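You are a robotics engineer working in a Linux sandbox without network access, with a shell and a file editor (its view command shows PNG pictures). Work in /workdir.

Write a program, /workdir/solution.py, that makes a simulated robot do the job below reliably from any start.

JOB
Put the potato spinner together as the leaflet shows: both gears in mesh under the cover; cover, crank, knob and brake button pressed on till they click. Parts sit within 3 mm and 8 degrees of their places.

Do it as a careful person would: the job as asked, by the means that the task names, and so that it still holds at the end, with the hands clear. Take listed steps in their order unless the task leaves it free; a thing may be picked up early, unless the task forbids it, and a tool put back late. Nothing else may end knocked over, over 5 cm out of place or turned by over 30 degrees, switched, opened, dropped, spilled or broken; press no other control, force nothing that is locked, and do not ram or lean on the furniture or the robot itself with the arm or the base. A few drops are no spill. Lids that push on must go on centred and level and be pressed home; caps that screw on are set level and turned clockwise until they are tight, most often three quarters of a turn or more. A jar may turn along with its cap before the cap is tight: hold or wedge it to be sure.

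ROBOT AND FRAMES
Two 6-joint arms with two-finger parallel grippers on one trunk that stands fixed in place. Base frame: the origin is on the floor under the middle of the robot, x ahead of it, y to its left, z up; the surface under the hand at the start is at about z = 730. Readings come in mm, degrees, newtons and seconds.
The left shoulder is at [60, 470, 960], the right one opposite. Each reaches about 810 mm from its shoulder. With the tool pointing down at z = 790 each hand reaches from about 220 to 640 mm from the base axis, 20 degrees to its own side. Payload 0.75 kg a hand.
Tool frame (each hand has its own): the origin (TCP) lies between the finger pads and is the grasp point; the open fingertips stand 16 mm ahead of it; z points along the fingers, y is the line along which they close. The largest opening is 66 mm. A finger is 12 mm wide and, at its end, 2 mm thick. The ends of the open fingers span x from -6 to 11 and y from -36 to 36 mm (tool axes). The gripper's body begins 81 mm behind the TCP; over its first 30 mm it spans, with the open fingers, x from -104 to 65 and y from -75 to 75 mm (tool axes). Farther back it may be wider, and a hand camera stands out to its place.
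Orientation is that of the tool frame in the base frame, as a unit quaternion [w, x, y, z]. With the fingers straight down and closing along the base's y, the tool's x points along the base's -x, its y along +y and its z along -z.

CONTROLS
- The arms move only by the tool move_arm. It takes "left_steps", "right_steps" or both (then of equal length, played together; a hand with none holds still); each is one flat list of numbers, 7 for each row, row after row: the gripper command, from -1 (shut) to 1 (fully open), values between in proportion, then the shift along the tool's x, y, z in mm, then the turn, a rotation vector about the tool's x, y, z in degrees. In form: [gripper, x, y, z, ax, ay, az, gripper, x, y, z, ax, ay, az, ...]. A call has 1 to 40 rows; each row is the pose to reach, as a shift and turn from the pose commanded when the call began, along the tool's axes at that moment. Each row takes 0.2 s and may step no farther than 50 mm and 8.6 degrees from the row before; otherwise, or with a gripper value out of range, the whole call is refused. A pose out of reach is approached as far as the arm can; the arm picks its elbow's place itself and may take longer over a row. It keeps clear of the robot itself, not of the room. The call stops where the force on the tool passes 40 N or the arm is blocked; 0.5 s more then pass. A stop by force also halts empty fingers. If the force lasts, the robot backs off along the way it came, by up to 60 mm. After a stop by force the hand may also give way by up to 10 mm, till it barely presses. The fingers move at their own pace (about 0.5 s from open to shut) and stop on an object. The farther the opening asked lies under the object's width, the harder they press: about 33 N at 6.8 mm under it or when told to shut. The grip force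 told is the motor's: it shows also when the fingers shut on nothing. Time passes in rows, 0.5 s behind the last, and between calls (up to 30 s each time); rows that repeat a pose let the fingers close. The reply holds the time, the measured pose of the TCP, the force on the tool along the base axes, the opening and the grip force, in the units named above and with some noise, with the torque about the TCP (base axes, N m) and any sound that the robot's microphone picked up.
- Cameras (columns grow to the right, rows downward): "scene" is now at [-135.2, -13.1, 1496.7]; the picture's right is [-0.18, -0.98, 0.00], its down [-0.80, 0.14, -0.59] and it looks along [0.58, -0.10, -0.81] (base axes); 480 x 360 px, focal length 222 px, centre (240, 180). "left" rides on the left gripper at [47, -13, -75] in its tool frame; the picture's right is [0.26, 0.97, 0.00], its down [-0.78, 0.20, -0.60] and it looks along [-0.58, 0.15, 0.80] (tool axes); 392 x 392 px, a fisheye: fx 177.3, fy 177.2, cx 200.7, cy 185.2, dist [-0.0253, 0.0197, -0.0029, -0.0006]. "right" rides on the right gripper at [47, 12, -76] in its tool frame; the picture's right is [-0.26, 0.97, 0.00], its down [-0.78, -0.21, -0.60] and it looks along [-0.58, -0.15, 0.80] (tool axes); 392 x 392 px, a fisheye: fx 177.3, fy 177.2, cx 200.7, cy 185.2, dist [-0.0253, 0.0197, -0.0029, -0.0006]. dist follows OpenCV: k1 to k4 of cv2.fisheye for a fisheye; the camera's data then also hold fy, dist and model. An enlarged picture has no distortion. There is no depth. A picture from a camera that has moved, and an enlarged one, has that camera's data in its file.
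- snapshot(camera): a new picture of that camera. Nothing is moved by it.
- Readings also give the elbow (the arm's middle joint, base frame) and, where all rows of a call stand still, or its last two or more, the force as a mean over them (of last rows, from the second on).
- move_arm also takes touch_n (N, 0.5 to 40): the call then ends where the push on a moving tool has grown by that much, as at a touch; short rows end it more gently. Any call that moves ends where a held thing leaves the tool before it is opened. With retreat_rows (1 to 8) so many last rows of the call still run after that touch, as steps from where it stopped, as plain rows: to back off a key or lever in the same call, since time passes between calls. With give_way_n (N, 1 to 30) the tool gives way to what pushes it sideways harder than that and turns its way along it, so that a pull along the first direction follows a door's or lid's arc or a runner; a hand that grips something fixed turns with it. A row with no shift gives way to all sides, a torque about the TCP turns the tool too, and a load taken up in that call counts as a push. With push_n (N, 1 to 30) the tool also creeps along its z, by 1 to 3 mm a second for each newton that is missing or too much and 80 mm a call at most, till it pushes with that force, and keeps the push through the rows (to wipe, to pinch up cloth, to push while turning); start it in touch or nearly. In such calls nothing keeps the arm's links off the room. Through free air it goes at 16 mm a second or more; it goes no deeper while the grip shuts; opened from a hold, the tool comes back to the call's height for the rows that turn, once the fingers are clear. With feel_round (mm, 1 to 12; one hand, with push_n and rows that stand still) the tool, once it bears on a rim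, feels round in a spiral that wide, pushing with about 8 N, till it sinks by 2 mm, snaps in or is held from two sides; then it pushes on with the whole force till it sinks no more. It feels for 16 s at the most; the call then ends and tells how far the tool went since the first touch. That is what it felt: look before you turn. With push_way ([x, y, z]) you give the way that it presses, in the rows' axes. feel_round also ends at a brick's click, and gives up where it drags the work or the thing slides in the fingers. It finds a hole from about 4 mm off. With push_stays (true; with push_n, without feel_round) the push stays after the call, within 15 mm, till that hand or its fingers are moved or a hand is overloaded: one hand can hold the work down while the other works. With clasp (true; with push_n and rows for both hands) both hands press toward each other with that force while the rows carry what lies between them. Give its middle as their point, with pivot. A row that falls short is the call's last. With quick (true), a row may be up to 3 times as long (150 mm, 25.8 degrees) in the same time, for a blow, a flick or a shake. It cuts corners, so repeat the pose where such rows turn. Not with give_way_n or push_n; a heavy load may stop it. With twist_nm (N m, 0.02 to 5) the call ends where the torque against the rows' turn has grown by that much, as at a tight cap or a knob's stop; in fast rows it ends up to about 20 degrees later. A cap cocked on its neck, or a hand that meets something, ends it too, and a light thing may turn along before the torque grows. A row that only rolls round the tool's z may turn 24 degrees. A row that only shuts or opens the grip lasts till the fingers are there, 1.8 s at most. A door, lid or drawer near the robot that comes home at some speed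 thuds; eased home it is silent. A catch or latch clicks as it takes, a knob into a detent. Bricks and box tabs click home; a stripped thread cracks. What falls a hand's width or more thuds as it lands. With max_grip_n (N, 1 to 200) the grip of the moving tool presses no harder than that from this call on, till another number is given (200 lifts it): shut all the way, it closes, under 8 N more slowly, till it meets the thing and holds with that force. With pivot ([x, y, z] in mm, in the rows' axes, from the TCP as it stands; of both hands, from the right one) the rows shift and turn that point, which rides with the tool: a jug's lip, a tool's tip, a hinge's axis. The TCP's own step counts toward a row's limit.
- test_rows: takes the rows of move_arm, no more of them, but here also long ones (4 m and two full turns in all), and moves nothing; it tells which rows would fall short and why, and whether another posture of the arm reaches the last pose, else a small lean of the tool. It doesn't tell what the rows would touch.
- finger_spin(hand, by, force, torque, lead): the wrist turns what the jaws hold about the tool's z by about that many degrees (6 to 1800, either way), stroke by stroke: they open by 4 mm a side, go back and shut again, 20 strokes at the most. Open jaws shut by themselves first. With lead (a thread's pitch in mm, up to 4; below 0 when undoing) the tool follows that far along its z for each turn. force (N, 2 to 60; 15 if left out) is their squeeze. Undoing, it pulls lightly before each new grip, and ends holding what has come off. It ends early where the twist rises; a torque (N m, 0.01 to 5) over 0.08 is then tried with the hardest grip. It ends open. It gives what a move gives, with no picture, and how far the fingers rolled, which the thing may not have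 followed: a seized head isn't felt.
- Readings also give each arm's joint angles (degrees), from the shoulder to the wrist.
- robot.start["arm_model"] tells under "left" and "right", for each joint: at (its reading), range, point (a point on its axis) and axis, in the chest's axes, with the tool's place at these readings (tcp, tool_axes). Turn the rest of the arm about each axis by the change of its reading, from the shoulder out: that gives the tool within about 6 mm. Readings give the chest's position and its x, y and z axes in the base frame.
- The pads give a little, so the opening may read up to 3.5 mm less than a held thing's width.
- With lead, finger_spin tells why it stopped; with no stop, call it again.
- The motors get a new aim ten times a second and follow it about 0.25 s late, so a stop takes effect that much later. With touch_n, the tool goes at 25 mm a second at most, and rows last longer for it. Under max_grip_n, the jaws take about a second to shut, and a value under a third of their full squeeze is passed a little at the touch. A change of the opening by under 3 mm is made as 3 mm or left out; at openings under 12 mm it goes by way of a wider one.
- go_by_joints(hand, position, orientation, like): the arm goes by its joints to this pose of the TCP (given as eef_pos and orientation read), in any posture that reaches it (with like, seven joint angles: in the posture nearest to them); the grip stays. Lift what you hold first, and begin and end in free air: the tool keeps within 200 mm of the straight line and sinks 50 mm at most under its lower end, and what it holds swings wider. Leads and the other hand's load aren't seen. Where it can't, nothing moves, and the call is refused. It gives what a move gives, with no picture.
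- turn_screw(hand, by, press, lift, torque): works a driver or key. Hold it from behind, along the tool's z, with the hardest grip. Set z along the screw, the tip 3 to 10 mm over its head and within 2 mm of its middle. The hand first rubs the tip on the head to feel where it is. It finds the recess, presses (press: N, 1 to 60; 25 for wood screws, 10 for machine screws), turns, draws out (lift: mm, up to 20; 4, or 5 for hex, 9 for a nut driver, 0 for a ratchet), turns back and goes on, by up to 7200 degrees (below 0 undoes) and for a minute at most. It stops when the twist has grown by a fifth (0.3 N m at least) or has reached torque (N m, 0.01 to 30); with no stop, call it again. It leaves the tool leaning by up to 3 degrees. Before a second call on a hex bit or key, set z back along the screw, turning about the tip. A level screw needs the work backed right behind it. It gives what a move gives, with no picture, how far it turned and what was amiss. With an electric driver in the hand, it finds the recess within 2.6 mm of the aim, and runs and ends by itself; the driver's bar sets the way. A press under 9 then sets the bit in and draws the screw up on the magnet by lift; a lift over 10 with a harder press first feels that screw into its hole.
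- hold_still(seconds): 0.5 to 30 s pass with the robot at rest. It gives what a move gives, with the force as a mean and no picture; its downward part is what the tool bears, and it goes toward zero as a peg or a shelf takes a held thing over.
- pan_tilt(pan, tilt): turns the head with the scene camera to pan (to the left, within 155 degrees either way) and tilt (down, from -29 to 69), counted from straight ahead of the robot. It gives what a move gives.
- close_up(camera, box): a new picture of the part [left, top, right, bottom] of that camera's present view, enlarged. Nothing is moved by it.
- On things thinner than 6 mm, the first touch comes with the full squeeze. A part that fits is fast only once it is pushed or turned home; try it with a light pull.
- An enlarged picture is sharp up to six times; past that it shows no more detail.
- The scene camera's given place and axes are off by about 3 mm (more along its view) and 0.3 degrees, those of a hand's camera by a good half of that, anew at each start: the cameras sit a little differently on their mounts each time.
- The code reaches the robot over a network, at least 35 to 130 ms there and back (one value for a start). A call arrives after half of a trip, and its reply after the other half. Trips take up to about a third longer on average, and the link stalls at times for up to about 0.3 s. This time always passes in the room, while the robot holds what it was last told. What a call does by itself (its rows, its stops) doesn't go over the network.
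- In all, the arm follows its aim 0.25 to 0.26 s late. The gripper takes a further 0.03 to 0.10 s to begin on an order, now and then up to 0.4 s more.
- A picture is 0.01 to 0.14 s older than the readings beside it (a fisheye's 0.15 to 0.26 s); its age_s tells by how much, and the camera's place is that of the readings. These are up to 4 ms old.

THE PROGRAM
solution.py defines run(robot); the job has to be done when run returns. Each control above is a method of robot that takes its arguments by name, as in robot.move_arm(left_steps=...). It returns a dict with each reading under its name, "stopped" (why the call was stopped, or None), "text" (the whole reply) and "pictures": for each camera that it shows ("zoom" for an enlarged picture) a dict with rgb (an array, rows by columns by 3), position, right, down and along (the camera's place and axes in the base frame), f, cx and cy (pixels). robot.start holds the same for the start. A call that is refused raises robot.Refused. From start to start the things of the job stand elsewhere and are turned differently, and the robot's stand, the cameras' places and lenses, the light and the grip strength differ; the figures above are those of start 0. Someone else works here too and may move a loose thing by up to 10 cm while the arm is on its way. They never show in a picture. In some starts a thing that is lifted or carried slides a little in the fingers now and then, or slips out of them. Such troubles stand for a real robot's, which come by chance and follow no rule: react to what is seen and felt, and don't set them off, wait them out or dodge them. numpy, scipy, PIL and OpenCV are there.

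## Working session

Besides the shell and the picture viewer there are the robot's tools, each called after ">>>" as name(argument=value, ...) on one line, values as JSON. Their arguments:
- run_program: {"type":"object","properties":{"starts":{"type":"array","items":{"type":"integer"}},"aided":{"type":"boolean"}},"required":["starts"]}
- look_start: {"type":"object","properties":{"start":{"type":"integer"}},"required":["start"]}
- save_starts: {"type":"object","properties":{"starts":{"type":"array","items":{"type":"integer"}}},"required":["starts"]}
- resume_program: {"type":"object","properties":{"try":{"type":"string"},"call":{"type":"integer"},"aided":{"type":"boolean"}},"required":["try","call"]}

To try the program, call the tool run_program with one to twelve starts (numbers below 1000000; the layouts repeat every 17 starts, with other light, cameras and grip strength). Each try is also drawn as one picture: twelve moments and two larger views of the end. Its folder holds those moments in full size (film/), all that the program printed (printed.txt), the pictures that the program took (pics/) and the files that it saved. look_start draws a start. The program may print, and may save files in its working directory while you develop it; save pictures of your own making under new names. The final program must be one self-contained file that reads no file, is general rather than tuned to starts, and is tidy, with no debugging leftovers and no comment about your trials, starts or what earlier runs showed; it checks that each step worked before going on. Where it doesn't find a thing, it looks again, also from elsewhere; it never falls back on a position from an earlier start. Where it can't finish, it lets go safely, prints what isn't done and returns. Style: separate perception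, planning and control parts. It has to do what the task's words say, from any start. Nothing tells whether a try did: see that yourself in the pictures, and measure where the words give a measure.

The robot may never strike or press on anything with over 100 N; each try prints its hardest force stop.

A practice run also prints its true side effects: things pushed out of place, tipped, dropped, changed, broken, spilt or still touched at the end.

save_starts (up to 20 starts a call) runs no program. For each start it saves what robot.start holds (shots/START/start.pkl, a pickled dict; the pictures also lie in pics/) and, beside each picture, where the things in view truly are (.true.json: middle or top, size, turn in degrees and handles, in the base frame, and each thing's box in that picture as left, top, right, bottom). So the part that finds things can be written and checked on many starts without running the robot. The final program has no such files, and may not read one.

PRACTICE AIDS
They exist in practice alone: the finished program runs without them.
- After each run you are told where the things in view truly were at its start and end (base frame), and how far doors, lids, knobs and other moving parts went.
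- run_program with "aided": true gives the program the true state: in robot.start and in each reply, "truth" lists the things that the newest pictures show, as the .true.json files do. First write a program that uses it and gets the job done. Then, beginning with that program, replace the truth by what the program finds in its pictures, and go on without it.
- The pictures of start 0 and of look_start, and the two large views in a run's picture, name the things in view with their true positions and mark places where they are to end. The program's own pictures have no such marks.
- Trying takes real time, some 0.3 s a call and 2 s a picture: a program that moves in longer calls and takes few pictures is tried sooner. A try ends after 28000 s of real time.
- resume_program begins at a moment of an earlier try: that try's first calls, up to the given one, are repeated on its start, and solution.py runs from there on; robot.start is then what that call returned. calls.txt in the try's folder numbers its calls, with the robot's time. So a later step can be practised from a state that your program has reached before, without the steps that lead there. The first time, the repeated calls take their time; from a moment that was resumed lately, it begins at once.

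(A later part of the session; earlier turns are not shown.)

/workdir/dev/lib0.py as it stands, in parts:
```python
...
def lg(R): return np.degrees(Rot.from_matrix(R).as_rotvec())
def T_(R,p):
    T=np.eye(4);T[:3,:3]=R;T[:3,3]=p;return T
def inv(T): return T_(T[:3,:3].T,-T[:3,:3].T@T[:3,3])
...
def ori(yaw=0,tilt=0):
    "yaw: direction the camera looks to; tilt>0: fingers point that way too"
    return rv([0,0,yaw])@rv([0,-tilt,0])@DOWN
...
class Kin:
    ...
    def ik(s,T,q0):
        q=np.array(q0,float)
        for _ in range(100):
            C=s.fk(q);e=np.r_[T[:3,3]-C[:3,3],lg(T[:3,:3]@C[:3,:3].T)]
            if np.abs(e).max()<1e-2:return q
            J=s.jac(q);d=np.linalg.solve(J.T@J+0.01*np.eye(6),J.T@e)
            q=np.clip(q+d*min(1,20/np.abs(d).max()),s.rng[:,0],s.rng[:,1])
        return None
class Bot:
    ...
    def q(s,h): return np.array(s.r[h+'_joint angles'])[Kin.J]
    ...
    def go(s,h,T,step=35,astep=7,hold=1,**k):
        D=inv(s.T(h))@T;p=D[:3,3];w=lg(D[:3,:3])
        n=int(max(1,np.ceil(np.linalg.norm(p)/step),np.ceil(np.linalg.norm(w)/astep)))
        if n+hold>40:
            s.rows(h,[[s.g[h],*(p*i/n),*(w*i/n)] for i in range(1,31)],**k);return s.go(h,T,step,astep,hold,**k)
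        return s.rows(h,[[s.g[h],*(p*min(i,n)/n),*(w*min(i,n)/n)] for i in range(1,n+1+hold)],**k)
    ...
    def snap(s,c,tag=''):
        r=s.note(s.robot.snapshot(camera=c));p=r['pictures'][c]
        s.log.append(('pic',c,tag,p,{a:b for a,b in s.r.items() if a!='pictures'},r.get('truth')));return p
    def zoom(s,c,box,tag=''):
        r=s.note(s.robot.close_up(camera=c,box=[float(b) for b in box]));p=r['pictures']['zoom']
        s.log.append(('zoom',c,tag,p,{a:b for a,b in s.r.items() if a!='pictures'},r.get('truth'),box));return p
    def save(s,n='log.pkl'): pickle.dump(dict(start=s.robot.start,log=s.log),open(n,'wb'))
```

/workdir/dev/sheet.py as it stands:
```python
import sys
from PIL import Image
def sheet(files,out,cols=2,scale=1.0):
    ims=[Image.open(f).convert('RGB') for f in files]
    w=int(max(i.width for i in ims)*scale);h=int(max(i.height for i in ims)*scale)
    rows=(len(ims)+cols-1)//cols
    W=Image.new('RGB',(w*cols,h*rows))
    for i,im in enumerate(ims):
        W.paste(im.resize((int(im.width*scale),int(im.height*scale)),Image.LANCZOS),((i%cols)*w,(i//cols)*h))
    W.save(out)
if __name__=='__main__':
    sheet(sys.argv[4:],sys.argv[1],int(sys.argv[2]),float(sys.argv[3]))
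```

```bash
cd /workdir; cat > solution.py <<'E'
import sys; sys.path.insert(0,'/workdir/dev')
from lib0 import *
def run(robot):
    b=Bot(robot); np.set_printoptions(precision=1,suppress=True,linewidth=150)
    TC={}
    for h in ('left','right'):
        p=robot.start['pictures'][h];TC[h]=inv(b.T(h))@T_(np.c_[p['right'],p['down'],p['along']],p['position'])
    tr={k:np.array(v['centre']) for k,v in b.truth.items()}
    def look(h,name,dist,yaw,tilt,half,dz=0,wide=False):
        X=tr[name]+[0,0,dz];R=ori(yaw,tilt)
        p=X-R@TC[h][:3,2]*dist-R@TC[h][:3,3]
        T=T_(R,p)
        if b.kin[h].ik(T,b.q(h)) is None: print('no ik',name,yaw,tilt);return
        r=b.go(h,T)
        print(name,p,b.T(h)[:3,3]-p,lg(b.T(h)[:3,:3]@R.T),r['stopped'],b.q(h))
        if wide: b.snap(h,name)
        z=b.zoom(h,[200-half,185-half,200+half,185+half],name)
    def up(h): 
        T=b.T(h);T[2,3]=900;b.go(h,T)
    b.go('right',T_(ori(0,0),[320,-400,1000]))
    L='left'
    look(L,'gear cover',170,0,-35,80,wide=True)
    look(L,'gear cover',170,-30,20,80)
    up(L)
    look(L,'large gear',160,-20,-35,55,wide=True)
    look(L,'large gear',170,-60,25,55)
    up(L)
    look(L,'small gear',150,-40,-35,40,wide=True)
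    look(L,'small gear',170,-70,25,40)
    up(L)
    look(L,'spinner crank',160,-20,-35,55,wide=True)
    look(L,'spinner crank',180,-16,25,55)
    up(L)
    look(L,'spinner basket',260,-20,-15,85,wide=True)
    look(L,'spinner basket',200,-20,20,45,dz=40)
    up(L)
    look(L,'spinner bowl',230,-40,0,110,wide=True)
    look(L,'spinner bowl',230,-40,0,40,dz=-35)
    b.go(L,T_(ori(0,0),[320,400,1000]))
    L='right'
    look(L,'crank knob',150,0,-35,40,wide=True)
    look(L,'crank knob',170,-59,25,40)
    look(L,'crank knob',170,31,25,40)
    up(L)
    look(L,'brake button',150,30,-35,40,wide=True)
    look(L,'brake button',170,60,30,40)
    up(L)
    look(L,'spinner lid',220,10,-30,95,wide=True)
    look(L,'spinner lid',230,60,25,95,wide=True)
    look(L,'spinner lid',170,60,25,70)
    b.save()
E
```

```text
(no output)
```

>>> run_program(starts=[0], aided=true)

```text
start 0: the program ran to its end; ended at 58 s after 53 calls; force stops 0; side effects: none; picture: runs/005_start0/film.png
truly, at the start (base frame, mm): spinner bowl middle [490.0, 43.0, 777.0], turned -91.0 degrees; spinner basket middle [523.0, 249.0, 782.0], turned 83.0 degrees; spinner lid middle [472.0, -266.0, 749.0], turned -7.0 degrees; small gear middle [261.0, -9.0, 738.0], turned 25.0 degrees; large gear middle [300.0, 86.0, 747.0], turned -168.0 degrees; gear cover middle [292.0, 229.0, 742.0], turned 146.0 degrees; spinner crank middle [327.0, -10.0, 744.0], turned 74.0 degrees; crank knob middle [297.0, -224.0, 743.0], turned 121.0 degrees; brake button middle [309.0, -133.0, 742.0], turned -158.0 degrees; yellow silk gerbera middle [335.0, -512.0, 759.0], turned 106.0 degrees
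truly, at the end (base frame, mm): spinner bowl middle [490.0, 43.0, 777.0], turned -91.0 degrees; spinner basket middle [523.0, 249.0, 782.0], turned 83.0 degrees; spinner lid middle [472.0, -266.0, 749.0], turned -7.0 degrees; small gear middle [261.0, -9.0, 738.0], turned 25.0 degrees; large gear middle [300.0, 86.0, 747.0], turned -168.0 degrees; gear cover middle [292.0, 229.0, 742.0], turned 146.0 degrees; spinner crank middle [327.0, -10.0, 744.0], turned 74.0 degrees; crank knob middle [297.0, -224.0, 743.0], turned 121.0 degrees; brake button middle [309.0, -133.0, 742.0], turned -158.0 degrees; yellow silk gerbera middle [445.0, -512.0, 759.0], turned 106.0 degrees; yellow silk gerbera middle [335.0, -512.0, 759.0], turned 106.0 degrees; wooden flower rest middle [390.0, -542.0, 746.0], turned -90.0 degrees; yellow silk gerbera middle [390.0, -572.0, 759.0], turned -74.0 degrees; yellow silk gerbera middle [500.0, -572.0, 759.0], turned -74.0 degrees; yellow silk gerbera middle [280.0, -572.0, 759.0], turned -74.0 degrees; spinner leaflet middle [730.0, -78.0, 863.0], turned -94.0 degrees
gear cover [286.1 215.2 821.4] [ 2.1 -3.7  3.9] [-0.5 -0.7 -0.2] None [ 37.   30.2 101.3  20.7  77.7  26.9]
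gear cover [225.8 251.3 782.7] [ 9.6 -3.   3.1] [2.6 8.2 4.4] None [ 54.6   9.  143.4 -14.   17.4  42.2]
large gear [290.3  76.5 816.5] [ 0.7 -6.1  4.4] [-0.5 -0.5 -0.9] None [52.5 52.4 59.1 17.6 98.1 29.3]
large gear [252.2 141.2 781.5] [ 3.5  2.2 -1.1] [0.5 0.6 1. ] None [ 58.9  18.8 132.1   2.1   5.   -2.1]
no ik small gear -40 -35
small gear [223.5  53.7 772.5] [12.1 25.3 40.2] [-0.2 -0.   3.4] None [ 65.5  18.8 121.8   2.5  14.3  -3.5]
no ik spinner crank -20 -35
spinner crank [245.6  -2.6 783.4] [ 2.  -5.6 10.5] [-0.9 -0.9  0.2] None [ 77.1  37.6  91.2 -34.1  42.8  84.9]
spinner basket [453.2 245.  937.7] [-4.2 -3.4  4.1] [-1.9  0.4  0.2] None [28.6 30.8 69.3  4.1 94.3  8.4]
spinner basket [429.4 263.5 879.3] [ 4.7  0.1 -3.4] [0.2 0.6 0. ] None [ 30.5  11.8 114.3  -6.1  34.9  14.8]
spinner bowl [410.1  80.  886.7] [0.6 1.2 8.6] [ 0.  -0.9 -0.2] None [48.2 37.3 65.7 -0.7 76.4  8.1]
spinner bowl [410.1  80.  851.7] [ 3.  -4.6  5. ] [-0.8 -0.8 -0.3] None [48.2 40.6 67.3  0.  71.1  7.8]
crank knob [ 291.1 -214.5  802.1] [ 1.5 -1.7 -2.2] [-0.2 -0.7  0.1] None [ 36.4  33.8 101.   20.   75.1  25.9]
crank knob [ 271.  -156.4  777.1] [ 2.6 -1.   1.7] [-0.4  0.3 -0.2] None [ 66.1  33.6 102.8 -23.1  61.1 139.5]
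crank knob [ 229.4 -250.   777.1] [28.9 59.1 -2.5] [ -0.3  -0.5 -56.8] None [ 69.   24.5 123.  -39.4  42.3 126.5]
brake button [ 299.1 -127.7  801.1] [-2.7  6.5  6.4] [ 0.8 -0.3  0.3] None [50.4 47.9 71.  11.6 93.8 17.2]
brake button [ 261.1 -190.8  769.7] [ 5.5 10.1  2.1] [-4.8  5.4 -2.4] None [ 52.2  18.1 136.6  58.5   4.7 -62.5]
spinner lid [ 450.9 -249.2  876.1] [2.1 1.2 7.5] [ 1.  -0.3 -0.2] None [ 25.7  44.8  59.5   8.8 104.1  15.5]
spinner lid [ 391.7 -361.7  812.1] [ 1.   3.8 -1.3] [ 0.3  0.4 -0.3] None [  7.5  12.8 132.8  48.3  27.1 -94.3]
spinner lid [ 425.5 -321.5  783.1] [-2.1 -2.4  4. ] [-0.3 -0.4  0.1] None [ 13.   21.  125.5  49.8  23.4 -91.7]
```

```bash
cd /workdir; P=runs/005_start0/pics; ls $P/*zoom.png | wc -l; python3 dev/sheet.py pics/a.png 4 1.0 $(ls $P/*zoom.png | head -12); python3 dev/sheet.py pics/b.png 4 1.0 $(ls $P/*zoom.png | tail -n +13) $(ls $P/*_left.png $P/*_right.png| tail -n 6)
```

```text
18
```

View /workdir/pics/a.png

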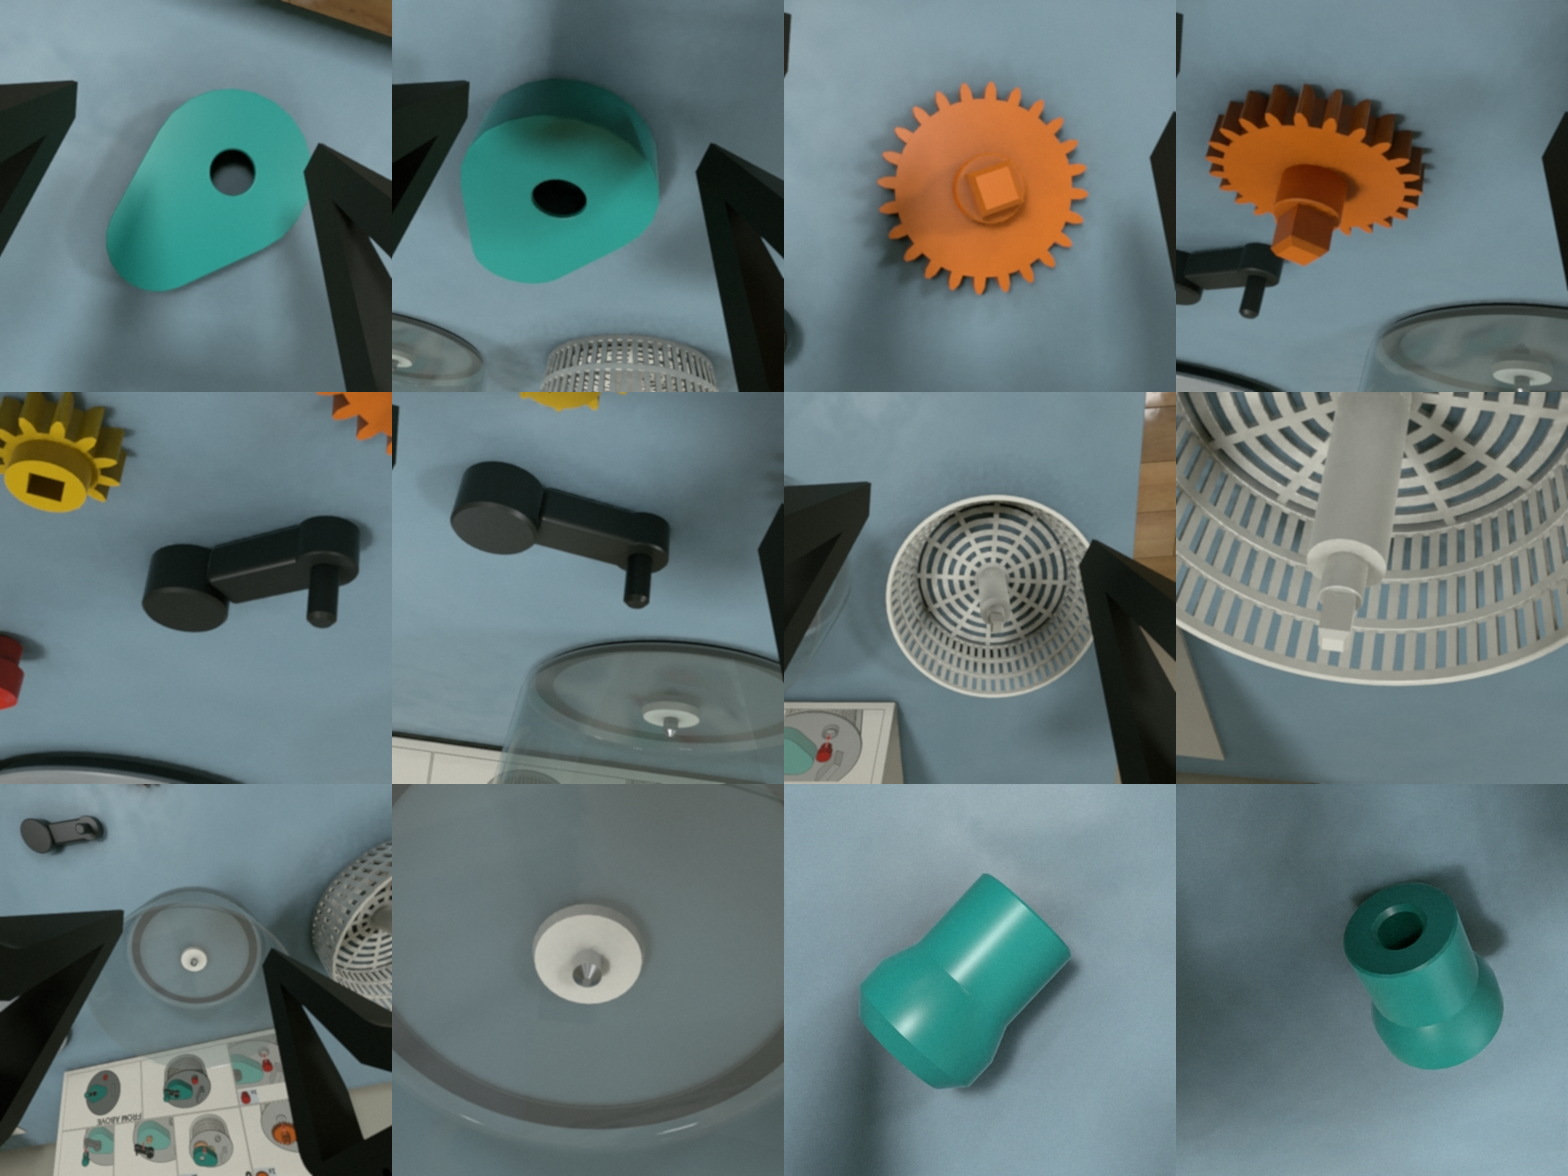

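View /workdir/pics/b.png

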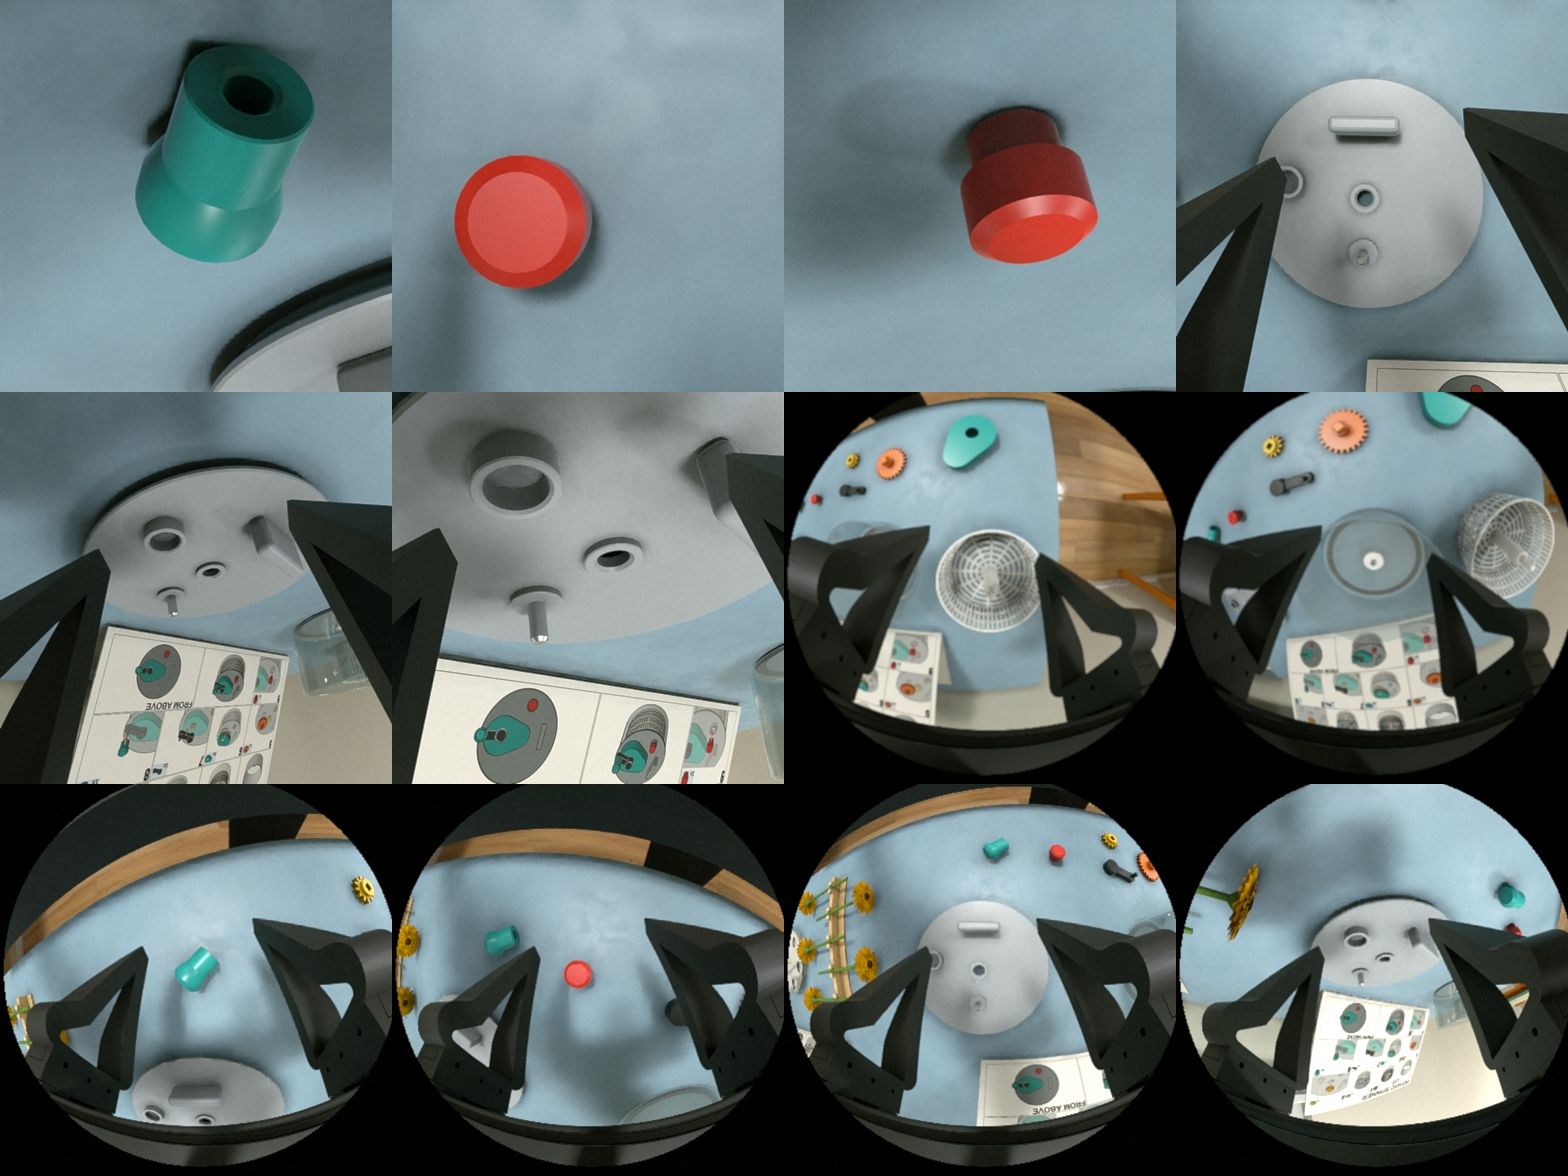

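```bash
mkdir -p /workdir/src; cd /workdir; cat > src/a_geometry.py <<'E'
import cv2
import numpy as np
from scipy.spatial.transform import Rotation

# ============================================================================
# Geometry. Poses are 4 x 4 matrices; lengths are in mm and angles in degrees.
# ============================================================================

UP = np.array([0.0, 0.0, 1.0])


def rotation(vector):
    return cv2.Rodrigues(np.radians(np.asarray(vector, float)))[0]


def rotation_vector(matrix):
    return np.degrees(Rotation.from_matrix(matrix[:3, :3]).as_rotvec())


def pose(position=(0, 0, 0), axes=None):
    result = np.eye(4)
    result[:3, 3] = position
    if axes is not None:
        result[:3, :3] = axes
    return result


def turn(x=0.0, y=0.0, z=0.0):
    return pose(axes=rotation([x, y, z]))


def shift(x=0.0, y=0.0, z=0.0):
    return pose([x, y, z])


def inverse(frame):
    return pose(-frame[:3, :3].T @ frame[:3, 3], frame[:3, :3].T)


def apply(frame, points):
    return np.asarray(points, float) @ frame[:3, :3].T + frame[:3, 3]


def unit(vectors):
    vectors = np.asarray(vectors, float)
    return vectors / (np.linalg.norm(vectors, axis=-1, keepdims=True) + 1e-12)


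def length(vector):
    return float(np.linalg.norm(vector))


def wrap(angle, period=360.0):
    return (angle + period / 2) % period - period / 2


def heading(vector):
    return float(np.degrees(np.arctan2(vector[1], vector[0])))


def angle_between(a, b):
    return float(np.degrees(np.arccos(np.clip(unit(a) @ unit(b), -1, 1))))


def nudged(frame, step):
    """The frame shifted and turned about its own origin, along its parent's axes."""
    return pose(frame[:3, 3] + step[:3], rotation(step[3:]) @ frame[:3, :3])


def difference(goal, frame):
    """The step by which `nudged` takes the frame to the goal."""
    return np.r_[goal[:3, 3] - frame[:3, 3], rotation_vector(goal[:3, :3] @ frame[:3, :3].T)]


def tipped(source, goal):
    """The least rotation that takes one direction to another."""
    return rotation(unit(np.cross(source, goal)) * angle_between(source, goal))


def levelled(frame):
    return pose(frame[:3, 3], tipped(frame[:3, 2], UP) @ frame[:3, :3])
E
cat > src/b_shapes.py <<'E'
from a_geometry import *
# ============================================================================
# Perception: shapes
# ============================================================================


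class Shape:
    """A solid made of lofts (stacks of rings), which knows its visible contours."""

    def __init__(self, *lofts):
        self.lofts = lofts
        columns = zip(*(self._facets(np.asarray(rings, float)) for rings in lofts))
        self.start, self.end, self.face_a, self.face_b, self.triangles = map(np.concatenate, columns)
        self.crease = np.sum(self.face_a * self.face_b, axis=1) < np.cos(np.radians(22))
        self.points = np.concatenate([np.reshape(rings, (-1, 3)) for rings in lofts])

    @staticmethod
    def _facets(rings):
        ahead = np.roll(rings, -1, axis=1)
        normals = unit(np.cross(ahead[1:] - rings[:-1], rings[1:] - ahead[:-1]))
        none = np.zeros_like(normals[:1])
        start, end, face_a, face_b = (np.concatenate(pair).reshape(-1, 3) for pair in (
            (rings, rings[:-1]), (ahead, rings[1:]),
            (none, normals, normals), (normals, none, np.roll(normals, 1, axis=1))))
        real = np.linalg.norm(end - start, axis=1) > 1e-6
        triangles = np.concatenate([np.stack([rings[:-1], ahead[:-1], ahead[1:]], axis=2),
                                    np.stack([rings[:-1], ahead[1:], rings[1:]], axis=2)]).reshape(-1, 3, 3)
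        area = np.linalg.norm(np.cross(triangles[:, 1] - triangles[:, 0], triangles[:, 2] - triangles[:, 0]), axis=1)
        return start[real], end[real], face_a[real], face_b[real], triangles[area > 1e-6]

    def contour(self, eye, spacing):
        """Points about `spacing` radians apart, as seen from the eye, on creases and outlines; and their tangents."""
        front_a = np.sum(self.face_a * (eye - self.start), axis=1) > 0
        front_b = np.sum(self.face_b * (eye - self.start), axis=1) > 0
        edges = np.flatnonzero((front_a != front_b) | (self.crease & (front_a | front_b)))
        start, end = self.start[edges], self.end[edges]
        spans = np.linalg.norm(unit(end - eye) - unit(start - eye), axis=1)
        ends = np.cumsum(spans)
        marks = np.arange(spacing / 2, ends[-1], spacing)
        index = np.searchsorted(ends, marks)
        share = 1 - (ends[index] - marks) / spans[index]
        self.last = edges[index], share
        return start[index] + (end - start)[index] * share[:, None], unit(end - start)[index]

    def hides(self, eye, points, slack=0.4):
        """Which points lie behind the solid as seen from the eye, all in the solid's own frame."""
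        corners = self.triangles - eye
        normals = np.cross(corners[:, 1] - corners[:, 0], corners[:, 2] - corners[:, 0])
        depth = np.sum(normals * corners[:, 0], axis=1)
        corners, normals, depth = corners[depth < 0], normals[depth < 0], depth[depth < 0]
        rays = unit(points - eye)
        inside = np.ones((len(points), len(corners)), bool)
        for k in range(3):
            inside &= rays @ unit(np.cross(corners[:, k], corners[:, k - 2])).T < 1e-9
        ray, facet = np.nonzero(inside)
        reach = depth[facet] / np.minimum(np.sum(rays[ray] * normals[facet], axis=1), -1e-12)
        hidden = np.zeros(len(points), bool)
        hidden[ray[reach < np.linalg.norm(points - eye, axis=1)[ray] - slack]] = True
        return hidden


def circle(radius, sides=32):
    angles = np.arange(sides) * 2 * np.pi / sides
    return radius * np.c_[np.cos(angles), np.sin(angles)]


def square(half_width, sides=32):
    ring = circle(1.0, sides)
    return half_width * ring / np.abs(ring).max(axis=1, keepdims=True)


def oblong(half_x, half_y):
    return np.array([[1, 1], [-1, 1], [-1, -1], [1, -1]]) * [half_x, half_y]


def loft(*levels, at=(0, 0)):
    """Rings from (outline, height) pairs, which run from the bottom outward, up and inward."""
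    return np.array([np.c_[outline + at, np.full(len(outline), z)] for outline, z in levels])


def lathe(*profile, at=(0, 0), sides=32):
    return loft(*[(circle(radius, sides), z) for radius, z in profile], at=at)


def prism(outline, bottom, top, at=(0, 0)):
    return loft((outline * 0, bottom), (outline, bottom), (outline, top), (outline * 0, top), at=at)


def gear_outline(teeth, flank, phase=0.0):
    """`flank` lists the radius and the half width of a tooth from its root to its tip."""
    radius, half_width = np.array(flank, float).T
    half = np.arcsin(half_width / radius)
    angles = (np.r_[-half, half[::-1]] + np.arange(teeth)[:, None] * 2 * np.pi / teeth).ravel() + np.radians(phase)
    return np.tile(np.r_[radius, radius[::-1]], teeth)[:, None] * np.c_[np.cos(angles), np.sin(angles)]


def pear_outline(large, small, span, sides=20):
    """Round a large circle at the origin and a small one `span` along -x."""
    tangent = np.pi / 2 + np.arcsin((large - small) / span)
    a, b = np.linspace(-tangent, tangent, sides), np.linspace(tangent, 2 * np.pi - tangent, sides * 3 // 5)
    return np.r_[large * np.c_[np.cos(a), np.sin(a)], small * np.c_[np.cos(b), np.sin(b)] - [span, 0]]
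E
cat > src/c_fit.py <<'E'
from b_shapes import *
# ============================================================================
# Perception: pictures, and fitting shapes to their edges
# ============================================================================


class View:
    """A picture with its camera's lens and pose."""

    def __init__(self, picture, frame=None):
        self.rgb = np.ascontiguousarray(picture["rgb"], np.uint8)
        self.focal = np.array([picture["f"], picture.get("fy", picture["f"])], float)
        self.centre = np.array([picture["cx"], picture["cy"]], float)
        self.distortion = picture.get("dist") if picture.get("model") == "fisheye" else None
        self.size = np.array(self.rgb.shape[1::-1])
        self.frame = camera_frame(picture) if frame is None else frame
        self.tones = cv2.GaussianBlur(np.sqrt(self.rgb.astype(np.float32) + 6) * 20, (0, 0), 0.7)
        self.blockers = []

    @property
    def eye(self):
        return self.frame[:3, 3]

    def _bend(self, angle):
        k = self.distortion
        return angle * (1 + angle ** 2 * (k[0] + angle ** 2 * (k[1] + angle ** 2 * (k[2] + angle ** 2 * k[3]))))

    def project(self, points):
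        local = (np.asarray(points, float) - self.eye) @ self.frame[:3, :3]
        if self.distortion is None:
            flat = local[..., :2] / np.maximum(local[..., 2:], 1e-3)
        else:
            radius = np.linalg.norm(local[..., :2], axis=-1, keepdims=True) + 1e-9
            flat = local[..., :2] / radius * self._bend(np.minimum(np.arctan2(radius, local[..., 2:]), 1.5))
        return flat * self.focal + self.centre - PIXEL_CENTRE

    def rays(self, pixels):
        flat = (np.asarray(pixels, float) + PIXEL_CENTRE - self.centre) / self.focal
        if self.distortion is None:
            depth = np.ones_like(flat[..., :1])
        else:
            radius = np.linalg.norm(flat, axis=-1, keepdims=True) + 1e-9
            angle = radius.copy()
            for _ in range(6):
                angle += radius - self._bend(np.minimum(angle, 1.5))
            flat, depth = flat / radius * np.sin(angle), np.cos(angle)
        return unit(np.concatenate([flat, depth], axis=-1)) @ self.frame[:3, :3].T

    def on_level(self, pixels, height):
        rays = self.rays(pixels)
        return self.eye + rays * (height - self.eye[2]) / np.minimum(rays[..., 2:], -1e-3)

    def shows(self, pixels, margin=3):
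        inside = np.all((pixels > margin) & (pixels < self.size - 1 - margin), axis=-1)
        if self.distortion is not None:
            inside &= np.linalg.norm(pixels - self.centre, axis=-1) < self.focal[0] - margin
        return inside

    def sample(self, image, pixels):
        pixels = np.asarray(pixels, np.float32)
        return cv2.remap(image, pixels[..., 0], pixels[..., 1], cv2.INTER_LINEAR, borderMode=cv2.BORDER_REPLICATE)


PIXEL_CENTRE = 0.5


def camera_frame(picture):
    axes = np.column_stack([picture["right"], picture["down"], picture["along"]])
    return pose(picture["position"], Rotation.from_matrix(axes).as_matrix())


class Contour:
    """The visible contour of a shape at a pose, as points with their normals in a view."""

    def __init__(self, view, shape, frame, others=(), spacing=3.0, most=700):
        eye = apply(inverse(frame), view.eye)
        points, tangents = shape.contour(eye, spacing / view.focal[0])
        keep = np.flatnonzero(view.shows(view.project(apply(frame, points))))
        keep = keep[::1 + len(keep) // (2 * most)]
        keep = keep[~shape.hides(eye, points[keep])]
        self.unhidden = len(keep)
        for other, place in [*others, *view.blockers]:
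            into = inverse(place)
            keep = keep[~other.hides(apply(into, view.eye), apply(into @ frame, points[keep]))]
        self.keep = keep
        self.view, self.points = view, points[keep]
        self.pixels = view.project(apply(frame, self.points))
        self.along = unit(view.project(apply(frame, self.points + 0.05 * tangents[keep])) - self.pixels)
        self.normals = np.c_[self.along[:, 1], -self.along[:, 0]]

    def find_edges(self, reach, kept=4):
        """Looks along each normal for the strongest steps in colour."""
        offsets = np.arange(-reach - 1, reach + 1.01, 0.5)
        line = self.pixels[:, None] + offsets[None, :, None] * self.normals[:, None]
        profile = sum(self.view.sample(self.view.tones, line + side * self.along[:, None]) for side in (-1.2, 0, 1.2)) / 3
        slope = np.linalg.norm(profile[:, 2:] - profile[:, :-2], axis=2)
        before, middle, after = slope[:, :-2], slope[:, 1:-1], slope[:, 2:]
        peaks = np.where((middle >= before) & (middle > after), middle, 0)
        best = np.argsort(-peaks, axis=1)[:, :kept]
        before, middle, after, peaks = (np.take_along_axis(a, best, 1) for a in (before, middle, after, peaks))
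        self.offsets = offsets[2:-2][best] + 0.25 * (before - after) / np.minimum(before - 2 * middle + after, -1e-6)
        self.strength = peaks ** 3 / (peaks ** 3 + FAINT_EDGE ** 3) * np.sqrt(peaks / (peaks.max(1, keepdims=True) + 1e-6))

    def moved(self, frame):
        """How far the points lie along their normals when the shape is at another pose."""
        return np.sum((self.view.project(apply(frame, self.points)) - self.pixels) * self.normals, axis=1)

    def match(self, frame, sigma):
        """For each point, its distance from the edges near it and how surely they are its own."""
        misses = self.offsets - self.moved(frame)[:, None]
        odds = self.strength * np.exp(-0.5 * (misses / sigma) ** 2)
        total = odds.sum(axis=1)
        return (odds * misses).sum(axis=1) / (total + 1e-9), total / (total + 0.15)

    def gradient(self, frame):
        base = self.moved(frame)
        return np.column_stack([(self.moved(nudged(frame, step)) - base) * 100 for step in np.eye(6) / 100])


FAINT_EDGE = 4.0


def leeway(across, along, tilt, spin, axis=UP):
    """The information matrix of a pose that is known to so many mm and degrees about an axis."""
    on_axis = np.outer(axis, axis)
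    matrix = np.zeros((6, 6))
    matrix[:3, :3] = (np.eye(3) - on_axis) / across ** 2 + on_axis / along ** 2
    matrix[3:, 3:] = (np.eye(3) - on_axis) / tilt ** 2 + on_axis / spin ** 2
    return matrix


class Fit:
    """The pose of a shape that best explains the edges in some views, starting from a guess."""

    def __init__(self, views, shape, guess, prior, others=(), reach=8.0, expected=None):
        self.frame, self.score, self.count, self.information = guess, 0.0, 0, prior
        expected = guess if expected is None else expected
        stages = [reach / 2 ** k for k in range(4) if reach / 2 ** k > 3] + [3.0, 2.5]
        for stage in stages:
            contours = [Contour(view, shape, self.frame, others) for view in views]
            contours = [contour for contour in contours if len(contour.points) >= 8]
            if not contours:
                self.score, self.count = 0.0, 0
                return
            for contour in contours:
                contour.find_edges(np.ceil(stage))
            gradient = np.concatenate([contour.gradient(self.frame) for contour in contours])
            for sigma in np.geomspace(stage / 2, stage / 4, 5):
                miss, trust = map(np.concatenate, zip(*(contour.match(self.frame, sigma) for contour in contours)))
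                weight = trust / (sigma ** 2 * max(1.0, len(trust) / 40))
                self.information = prior + gradient.T @ (gradient * weight[:, None])
                step = np.linalg.solve(self.information,
                                       gradient.T @ (weight * miss) + prior @ difference(expected, self.frame))
                self.frame = nudged(self.frame, step)
        self.score, self.count, self.contours = float(trust.mean()), len(trust), contours
        self.rms = float(np.sqrt(np.sum(trust * miss ** 2) / (trust.sum() + 1e-9)))


def edge_maps(view, directions=8):
    """For each direction of the normal, how surely each pixel lies on or next to such an edge."""
    if not hasattr(view, "maps"):
        dx, dy = (cv2.Sobel(view.tones, cv2.CV_32F, *order, scale=1 / 8) for order in ((1, 0), (0, 1)))
        view.maps = []
        for angle in np.arange(directions) * np.pi / directions:
            across = np.linalg.norm(dx * np.cos(angle) + dy * np.sin(angle), axis=2)
            along = np.linalg.norm(dy * np.cos(angle) - dx * np.sin(angle), axis=2)
            slope = np.maximum(across - 1.5 * along, 0)
            sure = slope ** 2 / (slope ** 2 + FAINT_EDGE ** 2)
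            view.maps.append(cv2.GaussianBlur(sure, (0, 0), 1.2) - 0.7 * cv2.GaussianBlur(sure, (0, 0), 6))
        view.maps = np.array(view.maps, np.float32)
    return view.maps


def slide(view, shape, frame, radius, others=(), spacing=4.0):
    """Slides the shape's contour over the picture. Returns the best score and the pixel shift that gives it."""
    contour = Contour(view, shape, frame, others, spacing, most=200)
    if len(contour.points) < 8:
        return 0.0, np.zeros(2)
    maps, radius = edge_maps(view), int(radius)
    padded = np.pad(maps, ((0, 0), (radius, radius), (radius, radius)))
    kinds = np.round(np.arctan2(contour.normals[:, 1], contour.normals[:, 0]) / np.pi * len(maps)).astype(int) % len(maps)
    total = np.zeros((2 * radius + 1, 2 * radius + 1), np.float32)
    for kind, (column, row) in zip(kinds, np.round(contour.pixels).astype(int)):
        total += padded[kind, row:row + 2 * radius + 1, column:column + 2 * radius + 1]
    row, column = np.unravel_index(total.argmax(), total.shape)
    return float(total.max() / len(kinds)), np.array([column - radius, row - radius], float)
E
cat > dev/models0.py <<'E'
import sys; sys.path[:0]=['/workdir/src','/workdir/dev']
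from c_fit import *
P0={
'large gear':dict(r0=27,w0=2.0,w1=1.6,r2=32,w2=.8,h=12,hr=10,hz=23,sq=6,sz=32,sq2=4.6,top=34,ph=0),
'small gear':dict(r0=12,w0=1.7,w1=1.6,r2=17,w2=.7,h=11,hr=10,top=16,sq=4.5,ph=0),
'gear cover':dict(R=38.5,r=24,d=45.5,h=24,hole=10.5),
'spinner crank':dict(R=13,h=14,w=8,a0=0,a1=10,r=10,d=45,pr=4,pz=26.5,pr2=2.6,top=28),
'crank knob':dict(r=10.5,z1=18,R=13.5,z2=28,r3=9,top=34,hole=4.3,hole2=5.5),
'brake button':dict(r=9,z1=10,R=12,z2=22,r3=9.5,top=24),
'spinner lid':dict(R=95,t=3,sk=88,cr=12,ch=3,hole=6.5,d=45.5,br=12,bh=3,pr=4,pz=18,sx=-10,sy=-62,sr=13,si=9.5,sh=10,hx=-58,hw=6,hl=28,hh=26),
'spinner basket':dict(R=80,z=76,ri=77,r0=70,cr=11,cz=80,nr=6,nz=92,sq=4.2,sz=102,sq2=3,top=104),
'spinner bowl':dict(R=92,z=94,r0=82,f0=66,f1=74,br=14,b0=4,b1=8,pr=4,pz=14,top=19),
}
def build(n,p):
    g=type('P',(),p)
    if n=='large gear':
        return Shape(prism(gear_outline(24,[(g.r0,g.w0),(30,g.w1),(g.r2,g.w2)],g.ph),0,g.h),lathe((g.hr,g.h),(g.hr,g.hz),(0,g.hz)),
            loft((oblong(g.sq,g.sq),g.hz),(oblong(g.sq,g.sq),g.sz),(oblong(g.sq2,g.sq2),g.top),(oblong(0,0),g.top)))
    if n=='small gear':
        return Shape(prism(gear_outline(12,[(g.r0,g.w0),(15,g.w1),(g.r2,g.w2)],g.ph),0,g.h),
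            loft((circle(g.hr),g.h),(circle(g.hr),g.top),(square(g.sq),g.top),(square(g.sq),g.h)))
    if n=='gear cover':
        o=pear_outline(g.R,g.r,g.d);hole=unit(o)*g.hole
        return Shape(loft((o,0),(o,g.h),(hole,g.h),(hole,g.h-2)))
    if n=='spinner crank':
        return Shape(lathe((0,0),(g.R,0),(g.R,g.h),(0,g.h)),prism(oblong(g.d/2,g.w),g.a0,g.a1-.01,at=(g.d/2,0)),
            lathe((0,g.a0),(g.r,g.a0),(g.r,g.a1),(0,g.a1),at=(g.d,0)),lathe((g.pr,g.a1),(g.pr,g.pz),(g.pr2,g.top),(0,g.top),at=(g.d,0),sides=24))
    if n=='crank knob':
        return Shape(lathe((g.hole,12),(g.hole,1.2),(g.hole2,0),(g.r,0),(g.r,g.z1),(g.R,g.z2),(g.r3,g.top),(0,g.top)))
    if n=='brake button':
        return Shape(lathe((0,0),(g.r,0),(g.r,g.z1),(g.R,g.z1),(g.R,g.z2),(g.r3,g.top),(0,g.top)))
    if n=='spinner lid':
        return Shape(lathe((0,-g.t),(g.R,-g.t),(g.R,0),(g.cr,0),(g.cr,g.ch),(g.hole,g.ch),(g.hole,-g.t),sides=64),
            lathe((g.br,0),(g.br,g.bh),(g.pr,g.bh),(g.pr,g.pz-1.2),(g.pr-1.2,g.pz),(0,g.pz),at=(g.d,0)),
            lathe((g.sr,0),(g.sr,g.sh),(g.si,g.sh),(g.si,0.1),(0,0.1),at=(g.sx,g.sy)),prism(oblong(g.hw,g.hl),0,g.hh,at=(g.hx,0)))
    if n=='spinner basket':
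        return Shape(lathe((g.R,g.z-3),(g.R,g.z),(g.ri,g.z),(g.ri,g.z-3),sides=64),lathe((g.cr,4),(g.cr,g.cz),(g.nr,g.cz),(g.nr,g.nz),(0,g.nz)),
            loft((oblong(g.sq,g.sq),g.nz),(oblong(g.sq,g.sq),g.sz),(oblong(g.sq2,g.sq2),g.top),(oblong(0,0),g.top)))
    if n=='spinner bowl':
        return Shape(lathe((g.f1,0),(g.f0,0),sides=64),lathe((g.br,g.b0),(g.br,g.b1),(g.pr,g.b1),(g.pr,g.pz),(1,g.top),(0,g.top)),lathe((g.R,g.z),(g.R-2,g.z),sides=64))
E
cat > dev/dbg.py <<'E'
import sys; sys.path[:0]=['/workdir/src','/workdir/dev']
from c_fit import *
import pickle
from PIL import Image
np.set_printoptions(precision=2,suppress=True,linewidth=170)
def draw(view,items,scale=2,crop=None,label='',rot=False):
    im=cv2.resize(view.rgb,None,fx=scale,fy=scale,interpolation=cv2.INTER_CUBIC)
    cols=[(255,0,255),(0,255,0),(255,255,0),(0,128,255),(255,0,0),(255,255,255)]
    for i,(s,T) in enumerate(items):
        c=Contour(view,s,T,[x for j,x in enumerate(items) if j!=i],spacing=3,most=3000)
        for p in c.pixels:
            q=(p+.5)*scale-.5
            cv2.circle(im,(int(q[0]*16),int(q[1]*16)),12,cols[i%6],-1,cv2.LINE_AA,4)
    if crop is not None: im=im[int(crop[1]*scale):int(crop[3]*scale),int(crop[0]*scale):int(crop[2]*scale)]
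    if rot: im=im[::-1,::-1]
    im=np.ascontiguousarray(im)
    if label: cv2.putText(im,label,(4,14),0,.45,(255,255,0),1,cv2.LINE_AA)
    return im
def tile(ims,out,cols=2):
    h=max(i.shape[0] for i in ims);w=max(i.shape[1] for i in ims);r=(len(ims)+cols-1)//cols
    W=np.zeros((h*r,w*cols,3),np.uint8)
    for k,i in enumerate(ims): W[(k//cols)*h:(k//cols)*h+i.shape[0],(k%cols)*w:(k%cols)*w+i.shape[1]]=i
    Image.fromarray(W).save(out)
E
cat > dev/t1.py <<'E'
from dbg import *
from models0 import *
L=pickle.load(open('/workdir/runs/005_start0/log.pkl','rb'))
import json
tr={t['name']:t for t in json.load(open('/workdir/shots/0/pics/000_scene.true.json'))['things']}
def guess(n):
    t=tr[n];T=pose([t['centre'][0],t['centre'][1],730])@turn(z=t['yaw'])
    if n=='gear cover':T=T@shift(15.5)
    if n=='spinner crank':T=T@shift(-21)
    if n=='spinner lid':T=T@shift(z=12)
    if n=='crank knob':T=T@shift(z=13)@turn(y=84)@shift(z=-17)
    return T
ims=[];out=[]
for e in L['log']:
    if e[0]!='zoom':continue
    n=e[2];v=View(e[3]);s=build(n,P0[n]);T=guess(n)
    best=None
    for a in ([0,90,180,270] if n=='crank knob' else [0]):
      for k in (0.93,1,1.07):
        T1=pose(T[:3,3],rotation([0,0,a])@T[:3,:3])
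        T1[:3,3]=v.eye+(T1[:3,3]-v.eye)*k
        sc,d=slide(v,s,T1,160)
        if best is None or sc>best[0]:best=(sc,d,T1,a)
    sc,d,T1,a=best
    c=v.project(T1[:3,3]);T1[:3,3]=v.eye+v.rays(c+d)*length(T1[:3,3]-v.eye)
    f=Fit([v],s,T1,leeway(10,10,3,5),reach=12)
    print(n,a,round(sc,2),d,round(f.score,2),difference(f.frame,T))
    ims.append(draw(v,[(s,f.frame)],1,label=n));out.append((n,e[3],f.frame))
tile(ims,'/workdir/pics/a.png',5)
pickle.dump(out,open('/workdir/dev/init1.pkl','wb'))
E
cd dev; time python3 t1.py
```

```text
gear cover 0 0.31 [-3.  7.] 0.74 [ 2.36  1.13 -7.68  0.98 -0.83 -2.13]
gear cover 0 0.41 [-31.   0.] 0.76 [ -1.88 -11.64   0.37   0.15  -1.44  -2.97]
large gear 0 0.12 [-16.   2.] 0.36 [  0.2   -3.19 -11.91  -0.66   0.46   0.43]
large gear 0 0.13 [-51.   0.] 0.62 [ -8.52 -10.36  -0.25  -0.18  -1.78   4.48]
small gear 0 0.28 [-49.   2.] 0.52 [-8.8  -8.39  1.24 -3.48 -1.42 -3.27]
spinner crank 0 0.33 [-48.  -3.] 0.57 [-10.58 -13.41   5.83   0.56  -0.12  -4.13]
spinner basket 0 0.3 [1. 6.] 0.58 [ 8.06  1.82 -6.68  1.38  0.24 -1.03]
spinner basket 0 0.18 [-30.   7.] 0.45 [-6.47 -3.97  6.14  1.94  1.47  0.87]
spinner bowl 0 0.23 [-2.  6.] 0.48 [ 4.65 -4.68  3.68 -0.15 -1.73 -0.34]
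spinner bowl 0 0.19 [-16.  25.] 0.29 [ 0.39 -6.24  8.37  1.12 -0.92  1.  ]
crank knob 180 0.2 [ 109. -112.] 0.6 [ -16.32   24.37    4.81   -5.43    4.92 -176.55]
crank knob 0 0.19 [80. 57.] 0.2 [18.57 -6.52 11.08 -1.73  0.12 -2.87]
crank knob 180 0.18 [106. -97.] 0.52 [ -12.05   34.23    0.6    -1.85    0.13 -175.15]
brake button 0 0.3 [-26.  27.] 0.56 [ 6.98 -3.61 -3.   -1.88 -1.66  1.5 ]
brake button 0 0.35 [ 42. -21.] 0.55 [-4.81  6.24 -3.69 -2.29 -1.77 -2.58]
spinner lid 0 0.24 [-4.  8.] 0.67 [ 7.02 -5.38 -2.41 -2.14 -0.26  2.33]
spinner lid 0 0.23 [ 18. -10.] 0.64 [-11.75   8.48  -6.    -1.89  -1.32   3.24]
spinner lid 0 0.15 [ 28. -12.] 0.51 [-9.53  6.04 -3.61 -2.33 -1.09  2.6 ]
real	0m4.399s
user	0m5.704s
sys	0m0.189s
```

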